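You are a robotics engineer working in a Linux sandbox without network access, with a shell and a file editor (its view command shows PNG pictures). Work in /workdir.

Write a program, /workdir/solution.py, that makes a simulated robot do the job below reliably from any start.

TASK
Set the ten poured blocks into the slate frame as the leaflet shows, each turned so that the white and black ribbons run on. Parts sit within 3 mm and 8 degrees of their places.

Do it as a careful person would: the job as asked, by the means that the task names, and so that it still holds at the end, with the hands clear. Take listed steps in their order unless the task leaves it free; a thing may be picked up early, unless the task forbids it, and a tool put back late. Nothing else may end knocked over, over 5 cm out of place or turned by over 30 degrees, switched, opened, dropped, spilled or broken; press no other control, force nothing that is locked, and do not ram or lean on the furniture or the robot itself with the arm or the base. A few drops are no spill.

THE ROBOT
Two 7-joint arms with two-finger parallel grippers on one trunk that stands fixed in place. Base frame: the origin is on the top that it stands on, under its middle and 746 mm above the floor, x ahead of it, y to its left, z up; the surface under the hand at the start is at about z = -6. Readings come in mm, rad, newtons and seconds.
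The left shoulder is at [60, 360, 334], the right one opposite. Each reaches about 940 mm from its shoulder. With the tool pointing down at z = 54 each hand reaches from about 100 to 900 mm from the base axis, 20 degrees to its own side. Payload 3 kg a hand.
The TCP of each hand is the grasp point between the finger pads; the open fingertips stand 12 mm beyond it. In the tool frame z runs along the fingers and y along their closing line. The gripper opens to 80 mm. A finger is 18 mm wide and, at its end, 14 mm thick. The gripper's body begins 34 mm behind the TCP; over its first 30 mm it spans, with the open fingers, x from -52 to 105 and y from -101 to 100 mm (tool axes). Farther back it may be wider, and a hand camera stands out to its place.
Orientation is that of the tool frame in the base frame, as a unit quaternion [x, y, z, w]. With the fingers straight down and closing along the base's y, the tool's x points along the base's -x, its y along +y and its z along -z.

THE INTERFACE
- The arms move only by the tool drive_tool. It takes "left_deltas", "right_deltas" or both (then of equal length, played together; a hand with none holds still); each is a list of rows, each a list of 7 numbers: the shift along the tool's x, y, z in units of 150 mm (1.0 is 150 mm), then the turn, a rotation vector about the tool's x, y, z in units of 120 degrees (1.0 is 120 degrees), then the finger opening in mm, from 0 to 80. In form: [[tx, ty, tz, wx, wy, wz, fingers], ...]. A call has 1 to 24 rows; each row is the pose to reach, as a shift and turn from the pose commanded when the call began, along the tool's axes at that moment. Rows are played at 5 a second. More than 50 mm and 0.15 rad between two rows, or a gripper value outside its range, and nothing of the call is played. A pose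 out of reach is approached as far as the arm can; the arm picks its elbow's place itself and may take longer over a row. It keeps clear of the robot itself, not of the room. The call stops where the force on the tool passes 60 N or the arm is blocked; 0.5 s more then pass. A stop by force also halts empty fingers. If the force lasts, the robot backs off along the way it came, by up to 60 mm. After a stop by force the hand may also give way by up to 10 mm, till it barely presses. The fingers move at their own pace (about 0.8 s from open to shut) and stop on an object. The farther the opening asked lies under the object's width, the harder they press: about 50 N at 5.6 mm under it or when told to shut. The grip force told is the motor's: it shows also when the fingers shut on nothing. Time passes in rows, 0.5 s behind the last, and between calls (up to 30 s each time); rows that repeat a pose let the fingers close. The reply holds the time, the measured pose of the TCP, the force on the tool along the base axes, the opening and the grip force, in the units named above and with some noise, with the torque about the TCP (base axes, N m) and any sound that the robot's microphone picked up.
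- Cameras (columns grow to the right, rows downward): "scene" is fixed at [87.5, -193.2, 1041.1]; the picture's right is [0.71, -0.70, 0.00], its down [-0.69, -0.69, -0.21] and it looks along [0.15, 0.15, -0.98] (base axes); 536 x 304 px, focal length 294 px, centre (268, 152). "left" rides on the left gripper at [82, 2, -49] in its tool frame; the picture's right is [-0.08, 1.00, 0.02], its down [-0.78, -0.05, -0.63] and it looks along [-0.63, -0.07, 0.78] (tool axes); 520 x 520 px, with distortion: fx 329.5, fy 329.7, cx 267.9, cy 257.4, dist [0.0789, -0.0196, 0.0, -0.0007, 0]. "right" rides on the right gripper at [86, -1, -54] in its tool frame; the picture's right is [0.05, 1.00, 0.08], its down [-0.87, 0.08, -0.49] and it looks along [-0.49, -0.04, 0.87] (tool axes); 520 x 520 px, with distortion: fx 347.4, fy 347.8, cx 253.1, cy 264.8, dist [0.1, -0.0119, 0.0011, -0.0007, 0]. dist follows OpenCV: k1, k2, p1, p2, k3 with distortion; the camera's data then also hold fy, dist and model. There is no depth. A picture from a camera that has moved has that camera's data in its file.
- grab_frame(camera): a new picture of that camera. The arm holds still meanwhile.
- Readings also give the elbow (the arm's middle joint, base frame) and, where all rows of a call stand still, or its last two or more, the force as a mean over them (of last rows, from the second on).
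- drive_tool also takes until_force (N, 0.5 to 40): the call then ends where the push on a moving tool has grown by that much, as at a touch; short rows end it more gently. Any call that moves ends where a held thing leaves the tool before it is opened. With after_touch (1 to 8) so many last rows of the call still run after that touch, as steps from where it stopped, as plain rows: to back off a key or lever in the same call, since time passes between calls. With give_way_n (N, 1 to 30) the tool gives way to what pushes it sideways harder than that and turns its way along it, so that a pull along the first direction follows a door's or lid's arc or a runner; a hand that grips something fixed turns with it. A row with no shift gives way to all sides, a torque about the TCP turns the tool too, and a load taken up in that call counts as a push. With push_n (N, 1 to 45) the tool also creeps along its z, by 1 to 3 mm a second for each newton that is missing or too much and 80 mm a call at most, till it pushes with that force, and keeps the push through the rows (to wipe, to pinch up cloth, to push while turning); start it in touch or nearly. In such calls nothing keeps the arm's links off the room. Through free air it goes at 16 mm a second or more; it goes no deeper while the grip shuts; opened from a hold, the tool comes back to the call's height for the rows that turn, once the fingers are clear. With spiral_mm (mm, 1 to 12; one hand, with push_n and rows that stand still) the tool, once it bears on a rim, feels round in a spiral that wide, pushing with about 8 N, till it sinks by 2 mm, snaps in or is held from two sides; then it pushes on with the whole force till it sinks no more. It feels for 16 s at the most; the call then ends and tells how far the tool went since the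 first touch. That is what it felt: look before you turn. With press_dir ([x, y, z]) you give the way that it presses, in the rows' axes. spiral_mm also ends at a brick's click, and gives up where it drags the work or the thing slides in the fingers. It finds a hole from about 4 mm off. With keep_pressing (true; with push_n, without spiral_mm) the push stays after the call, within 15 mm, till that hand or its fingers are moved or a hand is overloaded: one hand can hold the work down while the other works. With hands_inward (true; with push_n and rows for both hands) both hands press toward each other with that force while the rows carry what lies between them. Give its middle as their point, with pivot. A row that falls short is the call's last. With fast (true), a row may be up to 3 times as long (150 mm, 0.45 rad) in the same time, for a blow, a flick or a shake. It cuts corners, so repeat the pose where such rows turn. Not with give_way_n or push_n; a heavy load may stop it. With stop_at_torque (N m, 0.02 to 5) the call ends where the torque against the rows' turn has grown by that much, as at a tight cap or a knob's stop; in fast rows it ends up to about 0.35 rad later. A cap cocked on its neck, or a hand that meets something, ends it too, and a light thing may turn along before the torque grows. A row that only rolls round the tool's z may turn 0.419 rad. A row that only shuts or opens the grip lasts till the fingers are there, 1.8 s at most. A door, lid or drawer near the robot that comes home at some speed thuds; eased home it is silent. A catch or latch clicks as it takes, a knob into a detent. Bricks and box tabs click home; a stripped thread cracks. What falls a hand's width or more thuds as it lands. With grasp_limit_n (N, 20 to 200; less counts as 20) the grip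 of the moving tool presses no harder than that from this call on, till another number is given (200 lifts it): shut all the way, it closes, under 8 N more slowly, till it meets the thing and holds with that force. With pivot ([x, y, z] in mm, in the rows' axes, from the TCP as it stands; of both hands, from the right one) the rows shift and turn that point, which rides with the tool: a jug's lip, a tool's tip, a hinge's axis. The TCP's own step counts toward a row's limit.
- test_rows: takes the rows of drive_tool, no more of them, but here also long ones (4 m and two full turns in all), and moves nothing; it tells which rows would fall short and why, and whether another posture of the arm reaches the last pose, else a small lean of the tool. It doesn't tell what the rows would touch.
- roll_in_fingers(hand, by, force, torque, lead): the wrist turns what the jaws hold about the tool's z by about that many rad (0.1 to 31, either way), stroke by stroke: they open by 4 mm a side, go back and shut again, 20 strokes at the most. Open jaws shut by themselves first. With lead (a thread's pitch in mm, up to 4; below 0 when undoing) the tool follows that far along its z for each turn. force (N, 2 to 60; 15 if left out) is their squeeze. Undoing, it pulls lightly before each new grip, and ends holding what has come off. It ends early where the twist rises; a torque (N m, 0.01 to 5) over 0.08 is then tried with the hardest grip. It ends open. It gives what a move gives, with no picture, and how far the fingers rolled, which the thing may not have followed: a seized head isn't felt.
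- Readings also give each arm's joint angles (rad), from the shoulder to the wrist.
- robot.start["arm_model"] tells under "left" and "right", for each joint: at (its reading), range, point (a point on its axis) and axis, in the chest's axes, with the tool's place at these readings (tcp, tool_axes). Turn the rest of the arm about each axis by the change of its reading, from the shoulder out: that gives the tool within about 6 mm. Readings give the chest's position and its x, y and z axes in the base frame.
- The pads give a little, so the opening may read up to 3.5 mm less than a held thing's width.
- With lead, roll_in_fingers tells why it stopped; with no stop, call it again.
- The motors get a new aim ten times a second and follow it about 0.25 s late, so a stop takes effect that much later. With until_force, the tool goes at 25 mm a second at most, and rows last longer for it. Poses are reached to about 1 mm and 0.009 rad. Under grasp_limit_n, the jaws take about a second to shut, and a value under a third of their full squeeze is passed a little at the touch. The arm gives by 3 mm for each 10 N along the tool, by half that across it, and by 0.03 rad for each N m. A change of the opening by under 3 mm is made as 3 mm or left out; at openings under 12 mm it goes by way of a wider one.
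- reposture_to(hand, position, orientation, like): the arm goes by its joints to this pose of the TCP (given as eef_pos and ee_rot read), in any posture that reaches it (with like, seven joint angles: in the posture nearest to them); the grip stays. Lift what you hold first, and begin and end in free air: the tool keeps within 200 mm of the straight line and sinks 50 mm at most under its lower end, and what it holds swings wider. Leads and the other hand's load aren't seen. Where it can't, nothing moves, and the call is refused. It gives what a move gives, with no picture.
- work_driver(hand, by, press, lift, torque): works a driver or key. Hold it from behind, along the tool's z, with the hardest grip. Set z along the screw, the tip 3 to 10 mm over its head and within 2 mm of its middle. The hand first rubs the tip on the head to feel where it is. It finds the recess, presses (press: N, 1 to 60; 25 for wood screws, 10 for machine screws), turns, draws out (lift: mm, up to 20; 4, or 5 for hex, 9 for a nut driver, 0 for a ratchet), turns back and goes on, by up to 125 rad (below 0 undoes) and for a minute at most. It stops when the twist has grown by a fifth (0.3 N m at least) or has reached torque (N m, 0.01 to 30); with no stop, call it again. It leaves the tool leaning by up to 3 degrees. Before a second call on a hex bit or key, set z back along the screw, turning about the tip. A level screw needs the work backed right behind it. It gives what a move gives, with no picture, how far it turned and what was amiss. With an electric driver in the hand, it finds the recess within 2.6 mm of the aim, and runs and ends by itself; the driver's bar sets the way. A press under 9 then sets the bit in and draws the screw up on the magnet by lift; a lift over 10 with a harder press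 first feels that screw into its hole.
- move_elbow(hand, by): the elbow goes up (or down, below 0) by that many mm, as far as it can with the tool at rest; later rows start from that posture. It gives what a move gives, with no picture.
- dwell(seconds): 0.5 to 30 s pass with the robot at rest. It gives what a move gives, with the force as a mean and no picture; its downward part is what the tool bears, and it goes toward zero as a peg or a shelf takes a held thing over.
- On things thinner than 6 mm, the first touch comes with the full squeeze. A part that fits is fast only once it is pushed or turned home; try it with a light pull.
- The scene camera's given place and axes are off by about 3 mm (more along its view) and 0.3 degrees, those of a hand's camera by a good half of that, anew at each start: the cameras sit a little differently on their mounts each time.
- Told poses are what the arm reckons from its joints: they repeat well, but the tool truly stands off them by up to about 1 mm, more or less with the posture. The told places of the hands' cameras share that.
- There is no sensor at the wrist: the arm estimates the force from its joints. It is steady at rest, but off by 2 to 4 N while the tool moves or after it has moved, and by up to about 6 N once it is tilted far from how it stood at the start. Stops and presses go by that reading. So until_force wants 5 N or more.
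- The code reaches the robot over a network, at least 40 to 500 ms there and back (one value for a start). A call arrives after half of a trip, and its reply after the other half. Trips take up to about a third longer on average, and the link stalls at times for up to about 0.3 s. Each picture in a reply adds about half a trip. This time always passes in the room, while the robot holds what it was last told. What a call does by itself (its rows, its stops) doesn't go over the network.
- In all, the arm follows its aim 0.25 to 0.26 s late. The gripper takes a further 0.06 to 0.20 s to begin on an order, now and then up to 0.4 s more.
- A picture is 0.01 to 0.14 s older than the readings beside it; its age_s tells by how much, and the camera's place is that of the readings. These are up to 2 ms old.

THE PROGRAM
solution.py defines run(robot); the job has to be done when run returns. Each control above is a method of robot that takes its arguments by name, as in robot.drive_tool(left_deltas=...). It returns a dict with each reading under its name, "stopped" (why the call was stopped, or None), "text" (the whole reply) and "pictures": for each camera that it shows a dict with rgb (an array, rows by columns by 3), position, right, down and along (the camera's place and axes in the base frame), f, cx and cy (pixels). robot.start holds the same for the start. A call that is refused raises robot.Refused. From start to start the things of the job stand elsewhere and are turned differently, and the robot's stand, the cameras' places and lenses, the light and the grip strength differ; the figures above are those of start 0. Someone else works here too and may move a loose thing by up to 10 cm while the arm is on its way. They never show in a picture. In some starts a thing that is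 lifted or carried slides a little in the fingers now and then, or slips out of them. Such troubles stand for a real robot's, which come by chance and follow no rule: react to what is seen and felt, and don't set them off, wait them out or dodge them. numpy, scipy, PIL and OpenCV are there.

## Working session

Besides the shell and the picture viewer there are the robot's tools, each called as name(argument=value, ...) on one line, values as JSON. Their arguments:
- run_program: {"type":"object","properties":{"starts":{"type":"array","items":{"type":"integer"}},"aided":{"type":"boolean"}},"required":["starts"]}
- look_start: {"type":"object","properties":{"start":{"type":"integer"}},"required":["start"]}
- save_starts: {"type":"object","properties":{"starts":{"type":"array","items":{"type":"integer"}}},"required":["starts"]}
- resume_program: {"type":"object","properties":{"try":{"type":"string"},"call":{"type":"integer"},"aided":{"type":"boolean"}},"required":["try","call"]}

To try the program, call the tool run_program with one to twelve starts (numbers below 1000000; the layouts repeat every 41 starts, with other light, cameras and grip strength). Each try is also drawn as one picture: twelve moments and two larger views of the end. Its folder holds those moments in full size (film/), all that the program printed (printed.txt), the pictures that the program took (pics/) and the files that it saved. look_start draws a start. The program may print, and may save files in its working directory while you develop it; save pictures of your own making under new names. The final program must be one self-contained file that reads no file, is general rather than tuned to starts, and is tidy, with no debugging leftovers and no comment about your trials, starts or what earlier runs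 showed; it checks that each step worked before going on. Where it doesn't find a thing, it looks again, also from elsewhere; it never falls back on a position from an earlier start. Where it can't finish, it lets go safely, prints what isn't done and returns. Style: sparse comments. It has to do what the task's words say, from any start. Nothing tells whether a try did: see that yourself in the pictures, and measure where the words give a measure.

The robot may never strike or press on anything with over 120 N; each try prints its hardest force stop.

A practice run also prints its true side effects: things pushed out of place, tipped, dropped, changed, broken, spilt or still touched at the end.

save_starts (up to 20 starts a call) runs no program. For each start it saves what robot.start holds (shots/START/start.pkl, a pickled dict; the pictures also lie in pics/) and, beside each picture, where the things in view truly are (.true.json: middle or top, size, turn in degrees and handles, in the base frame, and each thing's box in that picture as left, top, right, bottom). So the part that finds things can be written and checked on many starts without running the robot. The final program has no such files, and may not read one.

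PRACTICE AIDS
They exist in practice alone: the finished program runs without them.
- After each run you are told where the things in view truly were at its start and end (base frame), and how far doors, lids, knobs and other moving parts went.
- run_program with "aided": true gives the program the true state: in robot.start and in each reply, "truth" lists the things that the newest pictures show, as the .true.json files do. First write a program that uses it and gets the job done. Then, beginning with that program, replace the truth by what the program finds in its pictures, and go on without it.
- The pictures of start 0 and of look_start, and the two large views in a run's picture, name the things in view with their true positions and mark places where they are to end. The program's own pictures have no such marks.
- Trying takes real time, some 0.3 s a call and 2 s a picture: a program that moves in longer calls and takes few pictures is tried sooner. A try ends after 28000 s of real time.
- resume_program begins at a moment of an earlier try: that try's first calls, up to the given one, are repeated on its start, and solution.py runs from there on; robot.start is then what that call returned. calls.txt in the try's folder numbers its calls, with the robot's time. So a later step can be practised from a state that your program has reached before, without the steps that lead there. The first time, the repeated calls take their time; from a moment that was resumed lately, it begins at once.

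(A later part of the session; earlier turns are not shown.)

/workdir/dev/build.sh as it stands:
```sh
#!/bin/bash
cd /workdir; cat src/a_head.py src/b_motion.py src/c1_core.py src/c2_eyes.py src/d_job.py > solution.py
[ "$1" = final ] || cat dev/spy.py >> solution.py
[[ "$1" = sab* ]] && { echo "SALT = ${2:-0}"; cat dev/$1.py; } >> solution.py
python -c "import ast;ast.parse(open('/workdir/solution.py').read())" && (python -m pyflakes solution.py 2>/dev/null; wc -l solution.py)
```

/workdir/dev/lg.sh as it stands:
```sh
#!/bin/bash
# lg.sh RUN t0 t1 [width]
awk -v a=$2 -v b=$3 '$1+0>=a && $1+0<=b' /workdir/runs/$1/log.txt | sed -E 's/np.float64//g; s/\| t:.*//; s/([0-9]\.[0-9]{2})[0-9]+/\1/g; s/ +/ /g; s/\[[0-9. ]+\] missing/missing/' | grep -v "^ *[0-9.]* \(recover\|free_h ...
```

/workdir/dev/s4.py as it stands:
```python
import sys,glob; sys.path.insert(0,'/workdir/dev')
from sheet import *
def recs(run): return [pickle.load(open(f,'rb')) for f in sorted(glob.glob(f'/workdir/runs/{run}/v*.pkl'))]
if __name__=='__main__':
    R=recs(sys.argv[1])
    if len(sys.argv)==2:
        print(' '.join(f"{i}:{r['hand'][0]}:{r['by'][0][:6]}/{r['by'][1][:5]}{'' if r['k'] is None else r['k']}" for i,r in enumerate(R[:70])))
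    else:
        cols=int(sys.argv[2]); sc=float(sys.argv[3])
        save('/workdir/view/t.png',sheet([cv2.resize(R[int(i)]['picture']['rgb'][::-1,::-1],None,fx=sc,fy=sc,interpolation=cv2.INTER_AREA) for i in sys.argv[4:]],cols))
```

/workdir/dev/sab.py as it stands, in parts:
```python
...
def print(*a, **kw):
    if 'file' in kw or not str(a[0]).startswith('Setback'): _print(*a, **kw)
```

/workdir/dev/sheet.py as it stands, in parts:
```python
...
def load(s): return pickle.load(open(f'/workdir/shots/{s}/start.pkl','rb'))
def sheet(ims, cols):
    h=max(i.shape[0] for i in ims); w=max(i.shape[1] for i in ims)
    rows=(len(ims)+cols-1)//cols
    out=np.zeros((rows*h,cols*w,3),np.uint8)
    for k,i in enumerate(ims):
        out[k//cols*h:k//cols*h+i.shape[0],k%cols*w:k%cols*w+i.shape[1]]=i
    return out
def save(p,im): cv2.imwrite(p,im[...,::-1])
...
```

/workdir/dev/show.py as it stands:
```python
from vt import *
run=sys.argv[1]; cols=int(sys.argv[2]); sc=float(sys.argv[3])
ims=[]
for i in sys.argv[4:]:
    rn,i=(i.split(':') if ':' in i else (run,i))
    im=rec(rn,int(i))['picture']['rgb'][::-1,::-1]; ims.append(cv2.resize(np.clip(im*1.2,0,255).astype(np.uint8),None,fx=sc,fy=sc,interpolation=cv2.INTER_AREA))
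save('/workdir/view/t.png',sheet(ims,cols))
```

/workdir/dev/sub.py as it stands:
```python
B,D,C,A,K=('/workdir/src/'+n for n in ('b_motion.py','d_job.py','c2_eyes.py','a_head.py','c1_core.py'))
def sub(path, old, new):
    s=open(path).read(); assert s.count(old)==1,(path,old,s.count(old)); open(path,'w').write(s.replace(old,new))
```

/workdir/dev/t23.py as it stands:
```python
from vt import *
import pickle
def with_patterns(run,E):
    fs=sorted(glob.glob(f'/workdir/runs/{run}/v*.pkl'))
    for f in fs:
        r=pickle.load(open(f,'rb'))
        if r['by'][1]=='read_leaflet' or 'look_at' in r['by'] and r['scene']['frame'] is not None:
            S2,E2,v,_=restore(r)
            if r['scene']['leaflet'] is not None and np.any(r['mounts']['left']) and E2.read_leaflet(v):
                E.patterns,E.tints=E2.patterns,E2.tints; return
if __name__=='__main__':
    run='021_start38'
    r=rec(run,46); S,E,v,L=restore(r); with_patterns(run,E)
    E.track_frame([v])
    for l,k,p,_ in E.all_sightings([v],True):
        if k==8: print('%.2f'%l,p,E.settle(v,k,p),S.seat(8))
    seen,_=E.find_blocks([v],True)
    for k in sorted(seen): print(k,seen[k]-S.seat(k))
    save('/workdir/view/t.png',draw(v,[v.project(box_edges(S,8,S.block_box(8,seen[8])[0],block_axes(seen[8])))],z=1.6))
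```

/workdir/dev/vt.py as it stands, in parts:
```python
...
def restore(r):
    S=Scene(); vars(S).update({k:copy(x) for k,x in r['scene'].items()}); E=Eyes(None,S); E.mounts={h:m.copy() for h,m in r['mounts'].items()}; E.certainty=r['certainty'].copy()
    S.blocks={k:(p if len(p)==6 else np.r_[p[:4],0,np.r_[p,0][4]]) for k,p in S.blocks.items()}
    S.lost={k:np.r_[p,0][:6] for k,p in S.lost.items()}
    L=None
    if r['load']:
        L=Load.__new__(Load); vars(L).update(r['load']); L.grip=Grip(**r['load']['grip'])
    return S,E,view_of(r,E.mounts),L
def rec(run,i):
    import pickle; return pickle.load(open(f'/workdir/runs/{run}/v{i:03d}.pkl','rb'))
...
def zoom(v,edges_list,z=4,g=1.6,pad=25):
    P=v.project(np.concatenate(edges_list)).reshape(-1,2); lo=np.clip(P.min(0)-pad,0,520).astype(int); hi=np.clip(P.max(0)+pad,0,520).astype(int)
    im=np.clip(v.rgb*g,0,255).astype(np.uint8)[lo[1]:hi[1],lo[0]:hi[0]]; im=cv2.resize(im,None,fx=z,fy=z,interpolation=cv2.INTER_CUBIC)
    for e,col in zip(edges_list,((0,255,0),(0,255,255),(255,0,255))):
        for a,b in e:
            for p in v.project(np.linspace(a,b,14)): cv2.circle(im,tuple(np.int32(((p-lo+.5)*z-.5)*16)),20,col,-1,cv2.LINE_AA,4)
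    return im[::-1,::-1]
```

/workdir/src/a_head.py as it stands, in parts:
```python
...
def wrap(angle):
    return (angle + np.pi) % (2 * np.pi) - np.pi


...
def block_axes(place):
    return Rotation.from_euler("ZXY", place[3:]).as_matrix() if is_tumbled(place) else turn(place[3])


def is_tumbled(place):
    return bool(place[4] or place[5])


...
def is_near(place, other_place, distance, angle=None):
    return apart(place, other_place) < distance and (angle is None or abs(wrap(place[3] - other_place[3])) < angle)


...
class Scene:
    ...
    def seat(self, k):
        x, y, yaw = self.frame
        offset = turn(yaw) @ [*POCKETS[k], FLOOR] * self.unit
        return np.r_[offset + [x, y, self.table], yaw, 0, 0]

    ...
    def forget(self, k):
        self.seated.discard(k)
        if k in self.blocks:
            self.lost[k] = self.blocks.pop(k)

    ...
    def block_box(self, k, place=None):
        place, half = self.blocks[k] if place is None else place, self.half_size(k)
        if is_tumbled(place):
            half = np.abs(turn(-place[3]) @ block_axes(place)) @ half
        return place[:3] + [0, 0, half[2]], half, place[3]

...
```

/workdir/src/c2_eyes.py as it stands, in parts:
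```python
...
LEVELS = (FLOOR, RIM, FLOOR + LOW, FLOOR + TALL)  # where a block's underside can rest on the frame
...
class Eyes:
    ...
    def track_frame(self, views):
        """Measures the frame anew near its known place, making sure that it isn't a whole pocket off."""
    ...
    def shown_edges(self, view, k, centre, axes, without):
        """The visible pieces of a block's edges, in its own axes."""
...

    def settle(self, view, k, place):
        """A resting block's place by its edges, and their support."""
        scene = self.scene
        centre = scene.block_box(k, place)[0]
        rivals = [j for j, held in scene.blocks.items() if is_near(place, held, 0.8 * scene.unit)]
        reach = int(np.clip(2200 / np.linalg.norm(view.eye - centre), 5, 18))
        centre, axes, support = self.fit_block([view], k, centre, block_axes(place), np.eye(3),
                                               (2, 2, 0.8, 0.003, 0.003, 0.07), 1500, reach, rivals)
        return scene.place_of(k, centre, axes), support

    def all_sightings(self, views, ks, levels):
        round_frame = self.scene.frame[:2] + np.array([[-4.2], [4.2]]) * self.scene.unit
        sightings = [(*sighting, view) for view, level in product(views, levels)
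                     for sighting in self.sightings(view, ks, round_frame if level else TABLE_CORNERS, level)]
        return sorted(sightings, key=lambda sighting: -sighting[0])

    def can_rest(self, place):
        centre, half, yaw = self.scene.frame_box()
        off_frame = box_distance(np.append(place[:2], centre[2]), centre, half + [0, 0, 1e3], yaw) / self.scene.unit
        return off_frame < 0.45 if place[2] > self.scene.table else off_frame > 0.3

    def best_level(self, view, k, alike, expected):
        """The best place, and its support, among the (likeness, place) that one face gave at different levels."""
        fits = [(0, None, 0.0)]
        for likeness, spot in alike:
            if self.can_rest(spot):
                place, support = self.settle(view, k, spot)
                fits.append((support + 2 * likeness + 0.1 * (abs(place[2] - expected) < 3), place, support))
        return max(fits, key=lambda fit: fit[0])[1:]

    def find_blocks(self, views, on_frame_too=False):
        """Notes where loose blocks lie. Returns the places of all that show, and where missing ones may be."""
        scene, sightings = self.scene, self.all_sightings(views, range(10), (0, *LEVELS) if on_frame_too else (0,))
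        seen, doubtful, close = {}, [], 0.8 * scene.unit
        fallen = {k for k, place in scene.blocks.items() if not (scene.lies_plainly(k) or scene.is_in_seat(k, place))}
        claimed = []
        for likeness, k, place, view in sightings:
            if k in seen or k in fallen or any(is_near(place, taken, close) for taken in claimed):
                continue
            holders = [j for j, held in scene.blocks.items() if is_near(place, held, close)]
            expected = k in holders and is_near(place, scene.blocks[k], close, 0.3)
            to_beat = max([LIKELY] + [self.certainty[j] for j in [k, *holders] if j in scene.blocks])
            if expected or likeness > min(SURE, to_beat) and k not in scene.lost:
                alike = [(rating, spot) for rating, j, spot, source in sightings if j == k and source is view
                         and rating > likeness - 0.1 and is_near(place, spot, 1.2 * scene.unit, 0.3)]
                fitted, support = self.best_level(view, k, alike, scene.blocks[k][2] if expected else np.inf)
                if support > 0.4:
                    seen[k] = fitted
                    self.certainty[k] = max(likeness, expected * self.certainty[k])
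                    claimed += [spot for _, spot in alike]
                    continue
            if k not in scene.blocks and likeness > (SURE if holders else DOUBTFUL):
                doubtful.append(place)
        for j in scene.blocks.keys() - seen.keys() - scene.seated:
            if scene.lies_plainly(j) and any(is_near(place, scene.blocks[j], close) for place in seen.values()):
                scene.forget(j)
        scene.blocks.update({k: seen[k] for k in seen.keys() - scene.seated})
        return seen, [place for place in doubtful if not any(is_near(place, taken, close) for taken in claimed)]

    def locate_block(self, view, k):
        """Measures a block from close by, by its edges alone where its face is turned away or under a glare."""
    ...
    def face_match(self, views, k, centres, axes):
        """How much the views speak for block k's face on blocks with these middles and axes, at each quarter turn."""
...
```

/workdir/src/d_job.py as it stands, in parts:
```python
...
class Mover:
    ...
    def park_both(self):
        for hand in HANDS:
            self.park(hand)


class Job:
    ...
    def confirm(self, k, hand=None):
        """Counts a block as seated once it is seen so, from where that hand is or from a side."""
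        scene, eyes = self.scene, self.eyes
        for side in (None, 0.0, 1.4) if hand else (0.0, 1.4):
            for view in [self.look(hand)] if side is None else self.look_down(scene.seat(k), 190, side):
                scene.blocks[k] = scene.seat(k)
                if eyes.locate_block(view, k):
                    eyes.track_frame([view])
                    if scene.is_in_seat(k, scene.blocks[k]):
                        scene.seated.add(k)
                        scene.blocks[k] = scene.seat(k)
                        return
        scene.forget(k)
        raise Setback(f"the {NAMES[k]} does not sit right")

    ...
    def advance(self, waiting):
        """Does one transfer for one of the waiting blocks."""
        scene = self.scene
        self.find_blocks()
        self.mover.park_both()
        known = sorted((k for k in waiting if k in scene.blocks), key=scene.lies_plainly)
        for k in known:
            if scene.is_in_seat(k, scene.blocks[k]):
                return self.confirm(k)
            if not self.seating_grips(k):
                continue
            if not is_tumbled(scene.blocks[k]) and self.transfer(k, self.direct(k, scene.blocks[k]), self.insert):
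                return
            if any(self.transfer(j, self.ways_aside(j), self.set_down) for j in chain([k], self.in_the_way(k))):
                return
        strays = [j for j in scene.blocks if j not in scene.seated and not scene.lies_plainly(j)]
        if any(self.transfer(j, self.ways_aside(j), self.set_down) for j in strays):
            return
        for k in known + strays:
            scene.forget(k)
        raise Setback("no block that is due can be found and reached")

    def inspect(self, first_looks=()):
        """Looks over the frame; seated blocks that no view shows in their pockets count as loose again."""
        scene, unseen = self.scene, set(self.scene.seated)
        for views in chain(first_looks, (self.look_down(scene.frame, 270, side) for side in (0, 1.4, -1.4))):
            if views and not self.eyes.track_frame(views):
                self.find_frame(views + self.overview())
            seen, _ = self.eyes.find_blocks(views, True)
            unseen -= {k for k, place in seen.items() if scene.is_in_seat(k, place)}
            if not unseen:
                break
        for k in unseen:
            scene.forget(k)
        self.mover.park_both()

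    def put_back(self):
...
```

```bash
cd /workdir; dev/lg.sh 032_start62 1184 1500 170 | grep -v "lumps\|find_blocks \[\[\]\]" | head -70; cd dev; python show.py 032_start62 3 0.8 145 146 147 151 152 153
```

```text
1184.0 find_blocks [[v159] True] -> S[0.84 0.86 0.76 0.79 0.56 0.58 0.52 0.52] missing []
1184.0 locate_block [v159 0] -> True S[0.84 0.86 0.76 0.79 0.56 0.58 0.52 0.52] [456.72 166.41 3.77 2.5 0. 0. ]err[ 1.72 -1.59 -0.87 0.17] tilt0
1184.0 track_frame [[v159]] -> True S[0.84 0.84 0.32 0.19 0.33 0.47] [386.87 262.72 143.41 -8.71 47.86] err[-0.13 -0.28 0.4 ]
1184.0 confirm [0 right] -> None 
1187.3 agreed -> T(38 right [2, 0, 0, False] 62 False) 
1190.7 find_blocks [[v160] False] -> S[0.72 0.73] missing []
1190.7 locate_block [v160 1] -> True S[0.72 0.73] [399.72 60.47 -8.24 -2.2 0. 0. ]err[ 0.72 0.47 -1.03 -0.31] tilt0
1197.6 pick [1 T(38 right [2, 0, 0, False] 62 False)] -> True 
1200.9 locate_load [v161 L(1 [ 0.01 -0.49 22.74] [ 0.09 -0.43 -0.17])] -> True S[0.20 0.20 0.67 0.67] err[ 0.37 -0.69 -0.84 -0.05] tilt1
1202.4 locate_load [v162 L(1 [-0.21 -0.09 22.79] [ 0. -0.56 0.07])] -> True S[0.70 0.69 0.69 0.69] err[ 0.13 -0.2 -1.59 0.31] tilt1
1202.4 track_frame [[v161 v162]] -> True S[0.85 0.85 0.45 0.25 0.48 0.18] [386.3 262.93 143.26 -8.21 47.86] err[-0.7 -0.07 0.25]
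1209.3 press_home [right [488.8 212.67 42.99 -0.64 0.01]] -> 1.01 [-0.5 -0.27 1.01 -0. -0. ][2.9, -0.7, 0.2]
1211.8 find_blocks [[v163] True] -> S[0.68 0.66 0.42 0.42 0.72 0.72 0.59 0.58] missing []
1211.8 locate_block [v163 1] -> True S[0.68 0.66 0.42 0.42 0.72 0.72 0.59 0.58] [487.87 212.45 3.35 2.5 0. 0. ]err[-0.13 -0.55 -1.44 -0.03] tilt0
1211.8 track_frame [[v163]] -> True S[0.94 0.94 0.47 0.24 0.27 0.19] [386.39 263.21 143.26 -8.43 47.86] err[-0.61 0.21 0.25]
1211.8 confirm [1 right] -> None 
1220.4 track_frame [[v164]] -> True S[0.94 0.94 0.70 0.26 0.63 0.20] [386.17 263.62 143.27 -9.36 47.86] err[-0.83 0.62 0.26]
1220.4 find_blocks [[v164] True] -> S[0.44 0.45 0.86 0.88 0.69 0.78 0.67 0.68] missing []
1223.6 track_frame [[v165]] -> True S[0.95 0.95 0.70 0.19 0.63 0.20] [385.5 264.25 143.21 -9.37 47.86] err[-1.5 1.25 0.19]
1223.6 find_blocks [[v165] True] -> S[0.37 0.37 0.70 0.71 0.75 0.76 0.73 0.74] missing []
1229.0 track_frame [[v166]] -> True S[0.90 0.90 0.45 0.16 0.48 0.28] [385.36 262.63 143.32 -9.15 47.86] err[-1.64 -0.37 0.31]
1229.0 find_blocks [[v166] True] -> S[0.69 0.71 0.87 0.87 0.60 0.58 0.62 0.63] missing []
1232.5 inspect [] -> None {1, 2, 3, 4, 5, 6, 7, 8, 9}
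1235.1 find_blocks [[v167]] -> S[] missing [0]
1237.7 find_blocks [[v167 v168]] -> S[] missing [0]
1242.4 find_blocks [[v167 v168 v169]] -> S[] missing [0]
1242.4 find_stray [[v167 v168 v169] [455.18 159.38 -9.15 2.44 0. 0. ]] -> True S[0.38 0.40 0.49 0.54 0.58 0.57 0.63 0.66] 0:[453.2 168.63 6.33 2.51 0. 0. ] err[-1.8 0.63 
1242.4 search_at [[454.32 167.43 2.05 2.5 0. 0. ]] -> [[455.18 159.38 -9.15 2.44 0. 0. ] [461.56 168.95 -9.15 2.44 0. 0. ] [458.37 165.76 -9.15 2.44 0. 0. ] [455.55 173.2
1247.2 agreed -> None 
1247.2 !! work no block that is due can be found and reached 
1247.2 LOST 0 [455.0, 168.0, 14.0] tilt 0
1247.2 track_frame [[v170 v171]] -> True S[0.73 0.73 0.48 0.26 0.46 0.35] [385.57 262.46 143.32 -9.2 47.86] err[-1.43 -0.54 0.31]
1247.2 find_blocks [[v170 v171] True] -> S[0.95 0.95 0.92 0.92 0.94 0.96 0.78 0.79] missing [0]
1253.8 track_frame [[v172]] -> True S[0.83 0.83 0.57 0.22 0.59 0.18] [386.33 263.44 143.25 -9.39 47.86] err[-0.67 0.44 0.24]
1253.8 find_blocks [[v172] True] -> S[0.71 0.79 0.66 0.66 0.55 0.56 0.35 0.40] missing [0]
1257.0 inspect [[[v170 v171]]] -> None {1, 2, 3, 4, 5, 6, 7, 8, 9}
1257.0 find_blocks [[v170 v171]] -> S[] missing [0]
1260.5 find_blocks [[v173]] -> S[] missing [0]
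1263.0 find_blocks [[v173 v174]] -> S[] missing [0]
1267.6 find_blocks [[v173 v174 v175]] -> S[] missing [0]
1267.6 find_stray [[v173 v174 v175] [455.18 159.38 -9.39 2.44 0. 0. ]] -> True S[0.39 0.40 0.63 0.62 0.33 0.32 0.52 0.48] 0:[453.13 168.7 6.11 2.51 0. 0. ] err[-1.87 0.7 
1267.6 search_at [[458.37 175.33 -9.39 2.44 0. 0. ]] -> [[455.18 159.38 -9.39 2.44 0. 0. ] [458.37 165.76 -9.39 2.44 0. 0. ] [461.56 168.95 -9.39 2.44 0. 0. ] [456.52 167
1272.3 agreed -> None 
1272.3 !! work no block that is due can be found and reached 
1272.3 LOST 0 [455.0, 168.0, 14.0] tilt 0
1272.3 track_frame [[v176 v177]] -> True S[0.73 0.73 0.48 0.26 0.47 0.33] [385.35 262.84 143.32 -9.46 47.86] err[-1.65 -0.16 0.3 ]
1272.3 find_blocks [[v176 v177] True] -> S[0.93 0.95 0.92 0.93 0.96 0.96 0.79 0.80] missing [0]
1278.9 track_frame [[v178]] -> True S[0.83 0.83 0.57 0.22 0.59 0.19] [386.01 263.58 143.25 -9.54 47.86] err[-0.99 0.58 0.23]
1278.9 find_blocks [[v178] True] -> S[0.70 0.77 0.85 0.87 0.72 0.80 0.68 0.71] missing [0]
1282.1 inspect [[[v176 v177]]] -> None {1, 2, 3, 4, 5, 6, 7, 8, 9}
1282.1 find_blocks [[v176 v177]] -> S[] missing [0]
1285.7 find_blocks [[v179]] -> S[] missing [0]
1288.2 find_blocks [[v179 v180]] -> S[] missing [0]
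1292.9 find_blocks [[v179 v180 v181]] -> S[] missing [0]
1292.9 find_stray [[v179 v180 v181] [455.18 159.38 -9.54 2.44 0. 0. ]] -> True S[0.62 0.63 0.40 0.38 0.50 0.53 0.52 0.57] 0:[453.09 168.38 5.93 2.51 0. 0. ] err[-1.91 0.3
1292.9 search_at [[458.37 175.33 -9.54 2.44 0. 0. ]] -> [[455.18 159.38 -9.54 2.44 0. 0. ] [458.37 165.76 -9.54 2.44 0. 0. ] [461.56 168.95 -9.54 2.44 0. 0. ] [456.2 167.
1297.7 agreed -> None 
1297.7 !! work no block that is due can be found and reached 
1297.7 LOST 0 [455.0, 168.0, 14.0] tilt 0
1297.7 track_frame [[v182 v183]] -> True S[0.73 0.73 0.47 0.26 0.47 0.35] [385.21 262.8 143.34 -9.54 47.86] err[-1.79 -0.2 0.33]
1297.7 find_blocks [[v182 v183] True] -> S[0.93 0.95 0.92 0.92 0.96 0.96 0.78 0.79] missing [0]
1304.1 track_frame [[v184]] -> True S[0.83 0.83 0.57 0.23 0.58 0.18] [386.15 263.61 143.24 -9.51 47.86] err[-0.85 0.61 0.23]
1304.1 find_blocks [[v184] True] -> S[0.69 0.75 0.87 0.88 0.70 0.79 0.68 0.72] missing [0]
1307.3 inspect [[[v182 v183]]] -> None {1, 2, 3, 4, 5, 6, 7, 8, 9}
1307.3 find_blocks [[v182 v183]] -> S[] missing [0]
1311.5 find_blocks [[v185]] -> S[] missing [0]
1314.8 find_blocks [[v185 v186]] -> S[] missing [0]
1319.3 find_blocks [[v185 v186 v187]] -> S[] missing [0]
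1319.3 find_stray [[v185 v186 v187] [455.18 159.38 -9.51 2.44 0. 0. ]] -> True S[0.37 0.41 0.62 0.61 0.36 0.36 0.51 0.49] 0:[453.18 168.77 6.34 2.51 0. 0. ] err[-1.82 0.7
1319.3 search_at [[458.37 175.33 -9.51 2.44 0. 0. ]] -> [[455.18 159.38 -9.51 2.44 0. 0. ] [458.37 165.76 -9.51 2.44 0. 0. ] [461.56 168.95 -9.51 2.44 0. 0. ] [456.35 167
```

View /workdir/view/t.png

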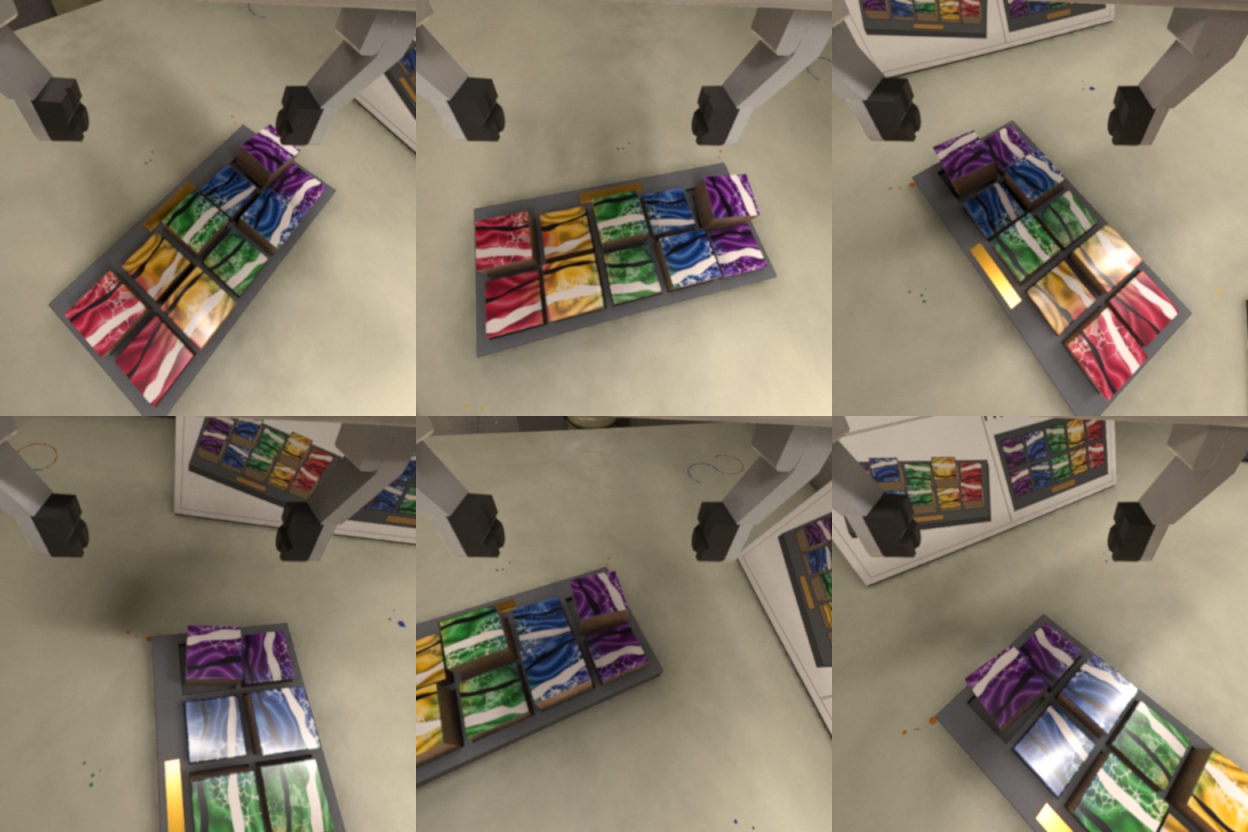

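```bash
cd /workdir/dev; cat > t28.py <<'E'
from vt import *
from t23 import with_patterns
run=sys.argv[1]; K=int(sys.argv[2])
pat=None
for i in map(int,sys.argv[3:]):
    r=rec(run,i); S,E,v,L=restore(r)
    if pat is None: with_patterns(run,E); pat=E.patterns,E.tints
    E.patterns,E.tints=pat
    E.track_frame([v])
    print('view',i,'seat',S.seat(K), 'seated',S.seated,'lost',list(S.lost))
    for l,k,p,_ in E.all_sightings([v],range(10),(0,*LEVELS)):
        if is_near(p,S.seat(K),50) and (k==K or l>0.75): print('  k',k,'%.2f'%l,p-S.seat(K),*(E.settle(v,k,p)[0]-S.seat(K),'%.2f'%E.settle(v,k,p)[1]) if k==K else '')
    seen,_=E.find_blocks([v],True)
    print('  seen',sorted(seen), seen.get(K)-S.seat(K) if K in seen else None)
E
python t28.py 032_start62 0 164 165 166
```

```text
view 164 seat [455.05 168.36   1.83   2.5    0.     0.  ] seated {0, 1, 2, 3, 4, 5, 6, 7, 8, 9} lost []
  k 0 0.95 [  6.5   -5.79 -11.2   -0.06   0.     0.  ] [  6.5   -5.79 -11.2   -0.06   0.     0.  ] 0.00
  k 0 0.94 [-5.07  2.73  8.23 -0.06  0.    0.  ] [-1.87  0.47  7.94  0.    0.    0.  ] 0.63
  k 0 0.93 [ 1.31 -0.46  0.   -0.06  0.    0.  ] [ 3.29 -3.2   0.11  0.01  0.    0.  ] 0.79
  k 0 0.92 [-11.45   9.11  18.71  -0.06   0.     0.  ] [-9.69  4.17 18.72  0.    0.    0.  ] 0.70
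  k 2 0.90 [-38.17  29.31 -11.2   -0.06   0.     0.  ]
  k 0 0.87 [-21.02  15.49  34.41  -0.06   0.     0.  ] [-16.98  16.21  34.52   0.     0.     0.  ] 0.45
  k 0 0.72 [30.03 37.83  8.23  0.29  0.    0.  ] [24.64 37.53  7.56  0.16  0.    0.  ] 0.48
  seen [0, 1, 2, 3, 4, 5, 6, 7, 8, 9] [ 3.29 -3.2   0.11  0.01  0.    0.  ]
view 165 seat [454.27 168.92   1.83   2.5    0.     0.  ] seated {0, 1, 2, 3, 4, 5, 6, 7, 8, 9} lost []
  k 0 0.94 [ 1.42 -0.38  0.   -0.06  0.    0.  ] [ 4.47 -3.82  0.17  0.01  0.    0.  ] 0.66
  k 0 0.94 [-4.96  2.81  8.23 -0.06  0.    0.  ] [-6.05  1.4   8.36  0.01  0.    0.  ] 0.69
  k 0 0.92 [  7.28  -3.16 -11.2   -0.06   0.     0.  ] [  7.28  -3.16 -11.2   -0.06   0.     0.  ] 0.00
  k 0 0.91 [-11.34   6.    18.71  -0.06   0.     0.  ] [-10.12   4.3   17.95   0.01   0.     0.  ] 0.48
  k 0 0.89 [-17.73   9.19  34.41  -0.06   0.     0.  ] [-16.48   8.96  35.32  -0.     0.     0.  ] 0.58
  k 1 0.75 [10.99 47.48 34.41  0.12  0.    0.  ]
  k 0 0.73 [30.13 37.9  18.71  0.29  0.    0.  ] [27.45 35.45 17.77  0.18  0.    0.  ] 0.39
  k 0 0.68 [20.56 37.9  34.41  0.29  0.    0.  ] [17.95 38.17 34.38  0.31  0.    0.  ] 0.29
  seen [0, 1, 2, 3, 4, 5, 6, 7, 8, 9] [ 4.47 -3.82  0.17  0.01  0.    0.  ]
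view 166 seat [454.32 167.43   2.05   2.5    0.     0.  ] seated {0, 1, 2, 3, 4, 5, 6, 7, 8, 9} lost []
  k 0 0.95 [-5.15 12.24 18.71 -0.06  0.    0.  ] [-2.7  11.87 19.22  0.02  0.    0.  ] 0.62
  k 0 0.92 [-1.96 -0.52  0.   -0.06  0.    0.  ] [ 2.97 -3.3   0.86  0.01  0.    0.  ] 0.65
  k 0 0.91 [-1.96  5.86  8.23 -0.06  0.    0.  ] [0.46 2.05 8.17 0.01 0.   0.  ] 0.66
  k 0 0.91 [  4.04 -11.24 -11.2   -0.06   0.     0.  ] [  4.04 -11.24 -11.2   -0.06   0.     0.  ] 0.00
  k 0 0.89 [-8.34 21.81 34.41 -0.06  0.    0.  ] [-10.72  19.09  33.77  -0.     0.     0.  ] 0.57
  k 0 0.80 [ 42.33  20.66 -11.2    0.29   0.     0.  ] [ 42.33  20.66 -11.2    0.29   0.     0.  ] 0.00
  k 0 0.80 [36.33 28.2   0.    0.29  0.    0.  ] [36.99 25.91  0.22  0.21  0.    0.  ] 0.40
  seen [0, 1, 2, 3, 4, 5, 6, 7, 8, 9] [ 2.97 -3.3   0.86  0.01  0.    0.  ]
```

```bash
cd /workdir/dev; cat > t29.py <<'E'
from vt import *
from t23 import with_patterns
run=sys.argv[1]; K=int(sys.argv[2])
pat=None; ims=[]
for i in map(int,sys.argv[3:]):
    r=rec(run,i); S,E,v,L=restore(r)
    if pat is None: with_patterns(run,E); pat=E.patterns,E.tints
    E.patterns,E.tints=pat
    E.track_frame([v])
    p,s=E.settle(v,K,S.seat(K)); print(p-S.seat(K),s)
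    seen,_=E.find_blocks([v],True)
    es=[]
    for q in (seen[K],S.seat(K)):
        c,ax=S.block_box(K,q)[0],block_axes(q)
        es.append(E.shown_edges(v,K,c,ax,[])@ax.T+c)
    ims.append(cv2.resize(zoom(v,es,z=4),(450,450)))
save('/workdir/view/t.png',sheet(ims,3))
E
python t29.py 032_start62 0 164 165 166
```

```text
[ 3.17 -3.11  0.28  0.01  0.    0.  ] 0.8384139089293698
[-0.1  -0.39 -0.23  0.02  0.    0.  ] 0.6242569496146334
[ 3.   -3.31  0.84  0.01  0.    0.  ] 0.6686584665579984
```

View /workdir/view/t.png

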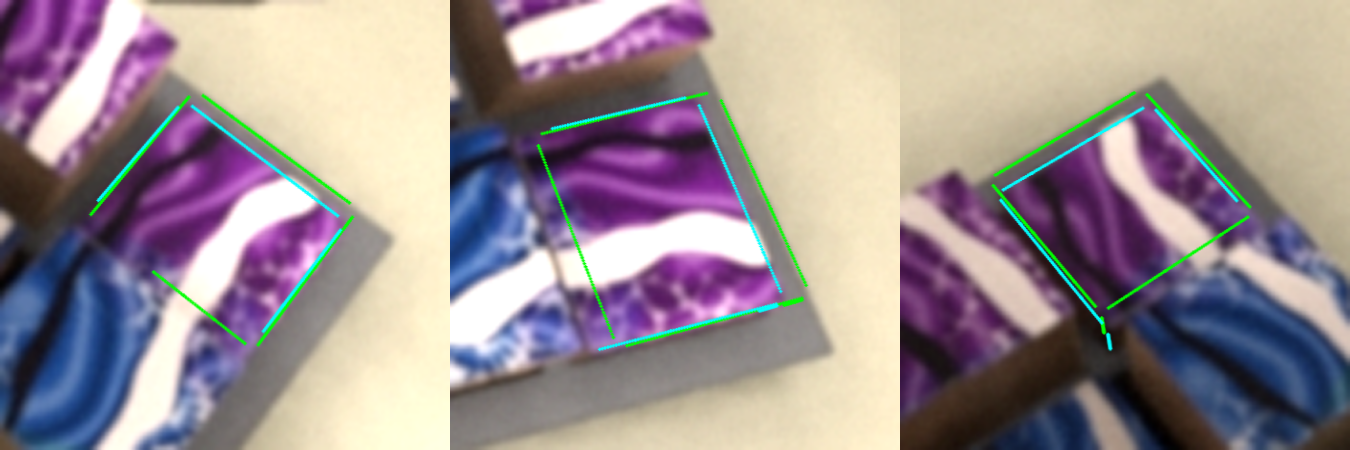

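```bash
cd /workdir/dev; mkdir -p bak/c33; cp ../src/*.py bak/c33/; python - <<'E'
from sub import *
sub(C,'''    def settle(self, view, k, place):
        """A resting block's place by its edges, and their support."""''','''    def settle(self, view, k, place, slack=2.0):
        """A resting block's place by its edges, and their support."""''')
sub(C,'''                                               (2, 2, 0.8, 0.003, 0.003, 0.07), 1500, reach, rivals)''',
'''                                               (slack, slack, 0.8, 0.003, 0.003, 0.035 * slack), 1500, reach, rivals)''')
sub(C,'''    def best_level(self, view, k, alike, expected):
        """The best place, and its support, among the (likeness, place) that one face gave at different levels."""
        fits = [(0, None, 0.0)]
        for likeness, spot in alike:
            if self.can_rest(spot):
                place, support = self.settle(view, k, spot)
                fits.append((support + 2 * likeness + 0.1 * (abs(place[2] - expected) < 3), place, support))
        return max(fits, key=lambda fit: fit[0])[1:]
''','''    def best_level(self, view, k, spots, expected):
        """The best place, and its support, near the spots that one face gave at different levels."""
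        scene = self.scene
        fits = [self.settle(view, k, spot) for spot in spots if self.can_rest(spot)]
        if any(spot[2] > scene.table and is_near(spot, scene.seat(k), 6, 0.2) for spot in spots):
            fits.append(self.settle(view, k, scene.seat(k), 0.7))  # a wider fit may take the slate's edge for its own

        def rating(fit):
            place, support = fit
            match = self.face_match([view], k, scene.block_box(k, place)[0][None], block_axes(place)[None])[0, 0]
            return support + 2 * match + 0.1 * (abs(place[2] - expected) < 3)

        return max(fits, key=rating, default=(None, 0.0))
''')
sub(C,'''                alike = [(rating, spot) for rating, j, spot, source in sightings if j == k and source is view''',
'''                alike = [spot for rating, j, spot, source in sightings if j == k and source is view''')
sub(C,'''                    claimed += [spot for _, spot in alike]''','''                    claimed += alike''')
E
cat > t30.py <<'E'
# per-view rate at which seated blocks are seen in their seats, new against old code
from vt import *
from t23 import with_patterns
import pickle
from multiprocessing import Pool
OLD={}
exec(''.join(open('/workdir/dev/bak/c33/'+f).read() for f in ('a_head.py','b_motion.py','c1_core.py','c2_eyes.py')),OLD)
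def one(run):
    cv2.setNumThreads(1)
    out=[];pat=None
    fs=sorted(glob.glob(f'/workdir/runs/{run}/v*.pkl'))
    todo=[]
    for f in fs:
        r=pickle.load(open(f,'rb'))
        if 'inspect' in r['by'] or 'confirm' in r['by'] or '<genexpr>' in r['by']: todo.append((f,r))
    for f,r in todo[-4:]:
        res=[]
        for old in (0,1):
            S,E,v,L=restore(r)
            if pat is None: with_patterns(run,E); pat=E.patterns,E.tints
            E.patterns,E.tints=pat
            if old: E.__class__=OLD['Eyes']
            E.track_frame([v]); seated=set(S.seated)
            seen,_=E.find_blocks([v],True)
            res.append({k:seen[k]-S.seat(k) for k in seen if k in seated})
        out.append((run,f[-7:-4],res))
    return out
if __name__=='__main__':
    runs=[os.path.basename(d) for a in sys.argv[1:] for d in sorted(glob.glob(f'/workdir/runs/{a}*')) if os.path.isdir(d)]
    n=[0,0];bad=[0,0]
    with Pool(os.cpu_count()) as P:
        for out in P.imap(one,runs):
            for run,i,res in out:
                for old in (0,1):
                    for k,d in res[old].items():
                        n[old]+=1
                        if np.linalg.norm(d[:2])>3 or abs(d[2])>3 or abs(wrap(d[3]))>0.1:
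                            bad[old]+=1
                            if not old: print(run,i,k,d[:4])
    print('new',bad[0],n[0],'old',bad[1],n[1])
E
nproc; python t28.py 032_start62 0 164 165 166 | grep seen; time OMP_NUM_THREADS=1 python t30.py 026 027 028 032
```

```text
2
  seen [0, 1, 2, 3, 4, 5, 6, 7, 8, 9] [-0.4  -0.49 -0.11  0.02  0.    0.  ]
  seen [0, 1, 2, 3, 4, 5, 6, 7, 8, 9] [-0.14 -0.35 -0.19  0.02  0.    0.  ]
  seen [0, 1, 2, 3, 4, 5, 6, 7, 8, 9] [-0.91 -0.56  0.33 -0.01  0.    0.  ]
026_start23 051 0 [-6.42 -2.53  1.04 -6.28]
026_start23 054 7 [ 6.01  2.97  7.64 -6.28]
027_start28 033 9 [ 1.63  5.87  0.49 -6.29]
027_start28 036 7 [ 0.27 -4.41  0.51 -6.29]
027_start30 049 6 [ 0.57  6.46  0.29 -6.28]
027_start31 042 7 [-3.9  -1.84  0.13 -6.29]
027_start35 036 6 [ -1.9  -11.77   1.08   0.  ]
028_start36 037 7 [ 0.34 -4.77  0.1  -6.29]
028_start36 043 2 [-0.74 10.83 -0.71 -6.27]
028_start39 045 7 [49.73 20.85  6.69 -6.36]
028_start46 045 6 [-1.17  3.71 -1.11 -6.28]
028_start51 036 3 [ 1.01 -5.6  -0.04 -6.3 ]
032_start17 102 4 [ 0.87 -5.09  7.47  0.03]
032_start17 113 5 [-4.29 -5.85  0.91 -0.  ]
032_start61 136 0 [-0.79  0.48  3.57 -0.  ]
new 15 308 old 34 307
real	0m42.162s
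user	1m20.830s
sys	0m1.466s
```

```bash
cd /workdir; grep -h "calibrate" runs/032_start*/log.txt runs/028_start*/log.txt | grep -v "^ *[0-9.]* calibrate \[\[.*None" | sed -E 's/.*-> //; s/S\[[^]]*\]//' | cut -c1-200; grep -n "def \|err" dev/spy.py | head -50
```

```text
True  [296.09  62.29  57.82  -6.44  45.58] err[ 0.09  0.29 -0.19][array([-1.05, -0.9 ,  0.8 , -0.95, -0.2 , -0.2 ]), array([ 0.8 , -0.06, -1.21,  0.5 ,  1.08,  0.77])]
True  [360.63 -25.99 277.31  -8.36  45.03] err[0.63 0.01 0.29][array([-0.6 , -0.75,  1.15, -0.7 , -2.87, -2.25]), array([ 1.25, -2.16,  0.27,  0.34, -0.19,  3.5 ])]
True  [378.8   74.36 135.99  -9.84  43.42] err[-0.2   0.36 -0.02][array([-0.11,  0.72,  1.28, -1.88,  0.42, -1.53]), array([ 1.16,  0.85,  2.45, -0.42,  1.16, -0.21])]
True  [386.1  262.99 143.51  -8.6   47.86] err[-0.9  -0.01 -0.5 ][array([-0.6 ,  0.18, -0.1 ,  6.18, -2.63, -0.1 ]), array([ 1.13,  0.22, -1.15, -0.32,  3.25, -1.66])]
True  [361.04 -68.03 269.95  -7.18  44.  ] err[ 0.04 -0.03 -0.07][array([ 1.13, -0.71,  0.48, -0.93, -0.43, -0.8 ]), array([ 0.16, -1.74,  0.44,  2.87, -0.49,  2.13])]
True  [408.26  11.56 273.83  -7.31  45.47] err[ 0.26  0.56 -0.19][array([-0.09,  0.28,  0.37,  1.27, -2.35,  0.46]), array([-0.2 ,  2.17,  1.3 , -0.25, -2.41,  1.8 ])]
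True  [412.39  34.31 314.38  -4.16  48.27] err[0.39 0.31 0.35][array([-1.41,  1.14, -1.08,  1.03, -0.59, -3.54]), array([ 0.22, -0.17,  0.02,  1.88, -2.18,  2.57])]
True  [354.51  60.82 276.5   -5.25  44.93] err[0.51 0.82 0.48][array([-0.66,  0.66,  1.94,  3.17,  2.08, -0.87]), array([-0.56, -1.44, -1.35, -0.74,  0.29,  2.29])]
True  [338.74  65.92 272.8   -8.02  49.93] err[-0.26 -0.08 -0.22][array([-0.85, -0.8 ,  1.55,  2.66,  1.3 ,  2.27]), array([-0.38,  1.99,  1.78, -0.52,  1.17,  0.21])]
True  [296.47  61.98  57.58  -6.93  45.49] err[ 0.47 -0.02 -0.42][array([-1.07,  1.3 ,  1.36,  0.38,  2.48,  0.7 ]), array([-0.15, -0.71,  2.94,  0.65, -1.22,  2.75])]
8:def log(*a):
10:def brief(x):
18:def spy(cls, name, extra=None, args=True, result=True):
20:    def g(self, *a, **kw):
33:def fit_edges(*a, **kw):
35:def _take(self, hand, state):
46:def berr(k):
49:    return 'err%s tilt%s' % (np.r_[S.block_box(k)[0] - t['centre'], 57.3 * wrap(S.blocks[k][3] - np.radians(t['yaw']))], t['tilt'])
50:def ferr(*a):
53:    return '%s' % np.r_[S.frame[:2], S.frame[2] * 57.3, S.table, S.unit] + ('' if not t else ' err%s' % np.r_[S.frame[:2] - t['centre'][:2], 57.3 * wrap(S.frame[2] - np.radians(t['yaw']))])
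54:spy(Eyes, 'find_leaflet', lambda e, *a: e.scene.leaflet); spy(Eyes, 'read_leaflet'); spy(Eyes, 'find_frame', ferr); spy(Eyes, 'track_frame', ferr)
55:spy(Eyes, 'calibrate', lambda e, *a: ferr() + str([m * [1, 1, 1, 1e3, 1e3, 1e3] for m in e.mounts.values()]))
57:spy(Eyes, 'locate_block', lambda e, v, k: str(e.scene.blocks.get(k)) + berr(k)); spy(Eyes, 'locate_load', lambda e, v, l: berr(l.k))
58:spy(Eyes, 'lumps'); spy(Eyes, 'find_stray', lambda e, *a: ' '.join(f'{k}:{p} {berr(k)}' for k, p in e.scene.blocks.items() if not e.certainty[k])); spy(Job, 'set_down'); spy(Job, 'search_at'); spy(Job, 'put_back')
62:def is_at(self, hand, pose, tolerance=4):
70:def drive(self, hand, *a, **kw):
78:    def __init__(self, robot): self._r, self._n = robot, 0
79:    def __getattr__(self, name):
82:        def g(**kw):
92:def run(robot):
```

```bash
cd /workdir/dev; python - <<'E'
from sub import *
sub(D,'''        scene, eyes = self.scene, self.eyes
        for side in (None, 0.0, 1.4) if hand else (0.0, 1.4):''','''        scene, eyes = self.scene, self.eyes
        scene.seated.discard(k)
        for side in (None, 0.0, 1.4) if hand else (0.0, 1.4, -1.4):''')
sub(D,'''        for k in known + strays:
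            scene.forget(k)
        raise''','''        for k in known:
            if is_near(scene.blocks[k], scene.seat(k), 4, 0.1) and not is_tumbled(scene.blocks[k]):
                return self.confirm(k)
        for k in known + strays:
            scene.forget(k)
        raise''')
sub(D,'''        for k in unseen:
            scene.forget(k)
        self.mover.park_both()''','''        for k in unseen:
            with suppress(Setback):
                self.confirm(k)
        self.mover.park_both()''')
E
cd ..; dev/build.sh sab 7; python dev/lint.py; cat dev/sab.py | head -60
```

```text
2059 solution.py
unused globals ['run', 'LOG']
unused methods ['__getattr__']
unused attrs {'told'}
unused local hover {'self'}
long [1930, 1931, 1941, 1946, 1957, 1958, 1966, 1970, 1971, 1973, 1974, 1975, 1976, 1983, 1991, 2003, 2006, 2022, 2024, 2030, 2033, 2036, 2037]


# ---- dev only: lets blocks fall on purpose, to practise the recovery
_pick = Job.pick
SAB = dict(done=[], rng=None)
def pick(self, k, option):
    if not _pick(self, k, option): return False
    S, M, hand = self.scene, self.mover, option.hand
    if SAB['rng'] is None: SAB['rng'] = np.random.default_rng(int(self.mover.robot.start['pictures']['left']['rgb'].sum()) + SALT)
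    rng = SAB['rng']
    if len(S.seated) in SAB['done'] or len(S.seated) not in SAB.setdefault('when', list(rng.choice(10, 8, False))): return True
    SAB['done'].append(len(S.seated))
    for _ in range(8):
        kind = rng.choice(['table', 'frame', 'frame', 'pocket', 'pocket', 'block'])
        here = M.pose(hand); loose = [j for j in S.blocks if j != k and j not in S.seated]
        if kind == 'table': xy = here[:2] + (S.seat(k)[:2] - here[:2]) * rng.uniform(0, 0.5) + rng.normal(0, 10, 2)
        elif kind == 'frame': xy = S.frame[:2] + turn(S.frame[2])[:2, :2] @ (SLAB * S.unit * rng.uniform(-1.05, 1.05, 2))
        elif kind == 'pocket':
            free = [j for j in range(10) if j not in S.seated]
            j = rng.choice(sorted(free, key=lambda j: -sum(is_near(S.seat(j), S.seat(i), 1.3 * S.unit) for i in S.seated))[:2]); xy = S.seat(j)[:2] + rng.normal(0, 2, 2)
        elif loose: xy = S.blocks[rng.choice(loose)][:2] + rng.normal(0, 18, 2)
        else: continue
        goal = np.r_[xy, here[2] + rng.uniform(8, 20), here[3] + rng.uniform(-0.8, 0.8), rng.choice([0, 0.1, 0.25, 0.5])]
        if kind == 'pocket': goal[3:] = S.frame[2] + np.pi / 2 * np.round((goal[3] - S.frame[2]) / (np.pi / 2)), option.grip.lean
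        route = M.find_route(hand, [(goal, goal)], loaded=True)
        if route: break
    else: return True
    M.move(hand, route.waypoints[:-1])
    M.set_fingers(hand, 80); M.state = M.robot.dwell(seconds=1.0)
    SPY['truth'].update({t['name']: t for t in M.robot.grab_frame(camera='scene').get('truth', [])})
    t = SPY['truth'].get(NAMES[k], {})
    log('DROP', k, kind, goal, t.get('centre'), 'tilt', t.get('tilt'))
    raise Setback(f'practice drop {k}')
Job.pick = pick
MOST_SETBACKS = 22
_overview = Job.overview
def overview(self):
    r = _overview(self)
    SPY['truth'].update({t['name']: t for t in self.mover.robot.grab_frame(camera='scene').get('truth', [])})
    for k in self.scene.lost:
        t = SPY['truth'].get(NAMES[k], {}); log('LOST', k, t.get('centre'), 'tilt', t.get('tilt'))
    return r
Job.overview = overview
_print = print
def print(*a, **kw):
    if 'file' in kw or not str(a[0]).startswith('Setback'): _print(*a, **kw)
```

```bash
cd /workdir/dev; python - <<'E'
from sub import *
sub(D,'''        """Counts a block as seated once it is seen so, from where that hand is or from a side."""''',
'''        """Counts a block as seated once it is seen so. Unless that hand has just let it go, its face has to show."""''')
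sub(D,'''                if eyes.locate_block(view, k):
                    eyes.track_frame([view])''','''                if eyes.locate_block(view, k) if hand else k in eyes.find_blocks([view], True)[0]:
                    eyes.track_frame([view])''')
E
cd ..; dev/build.sh sab 7
```

```text
2059 solution.py
```

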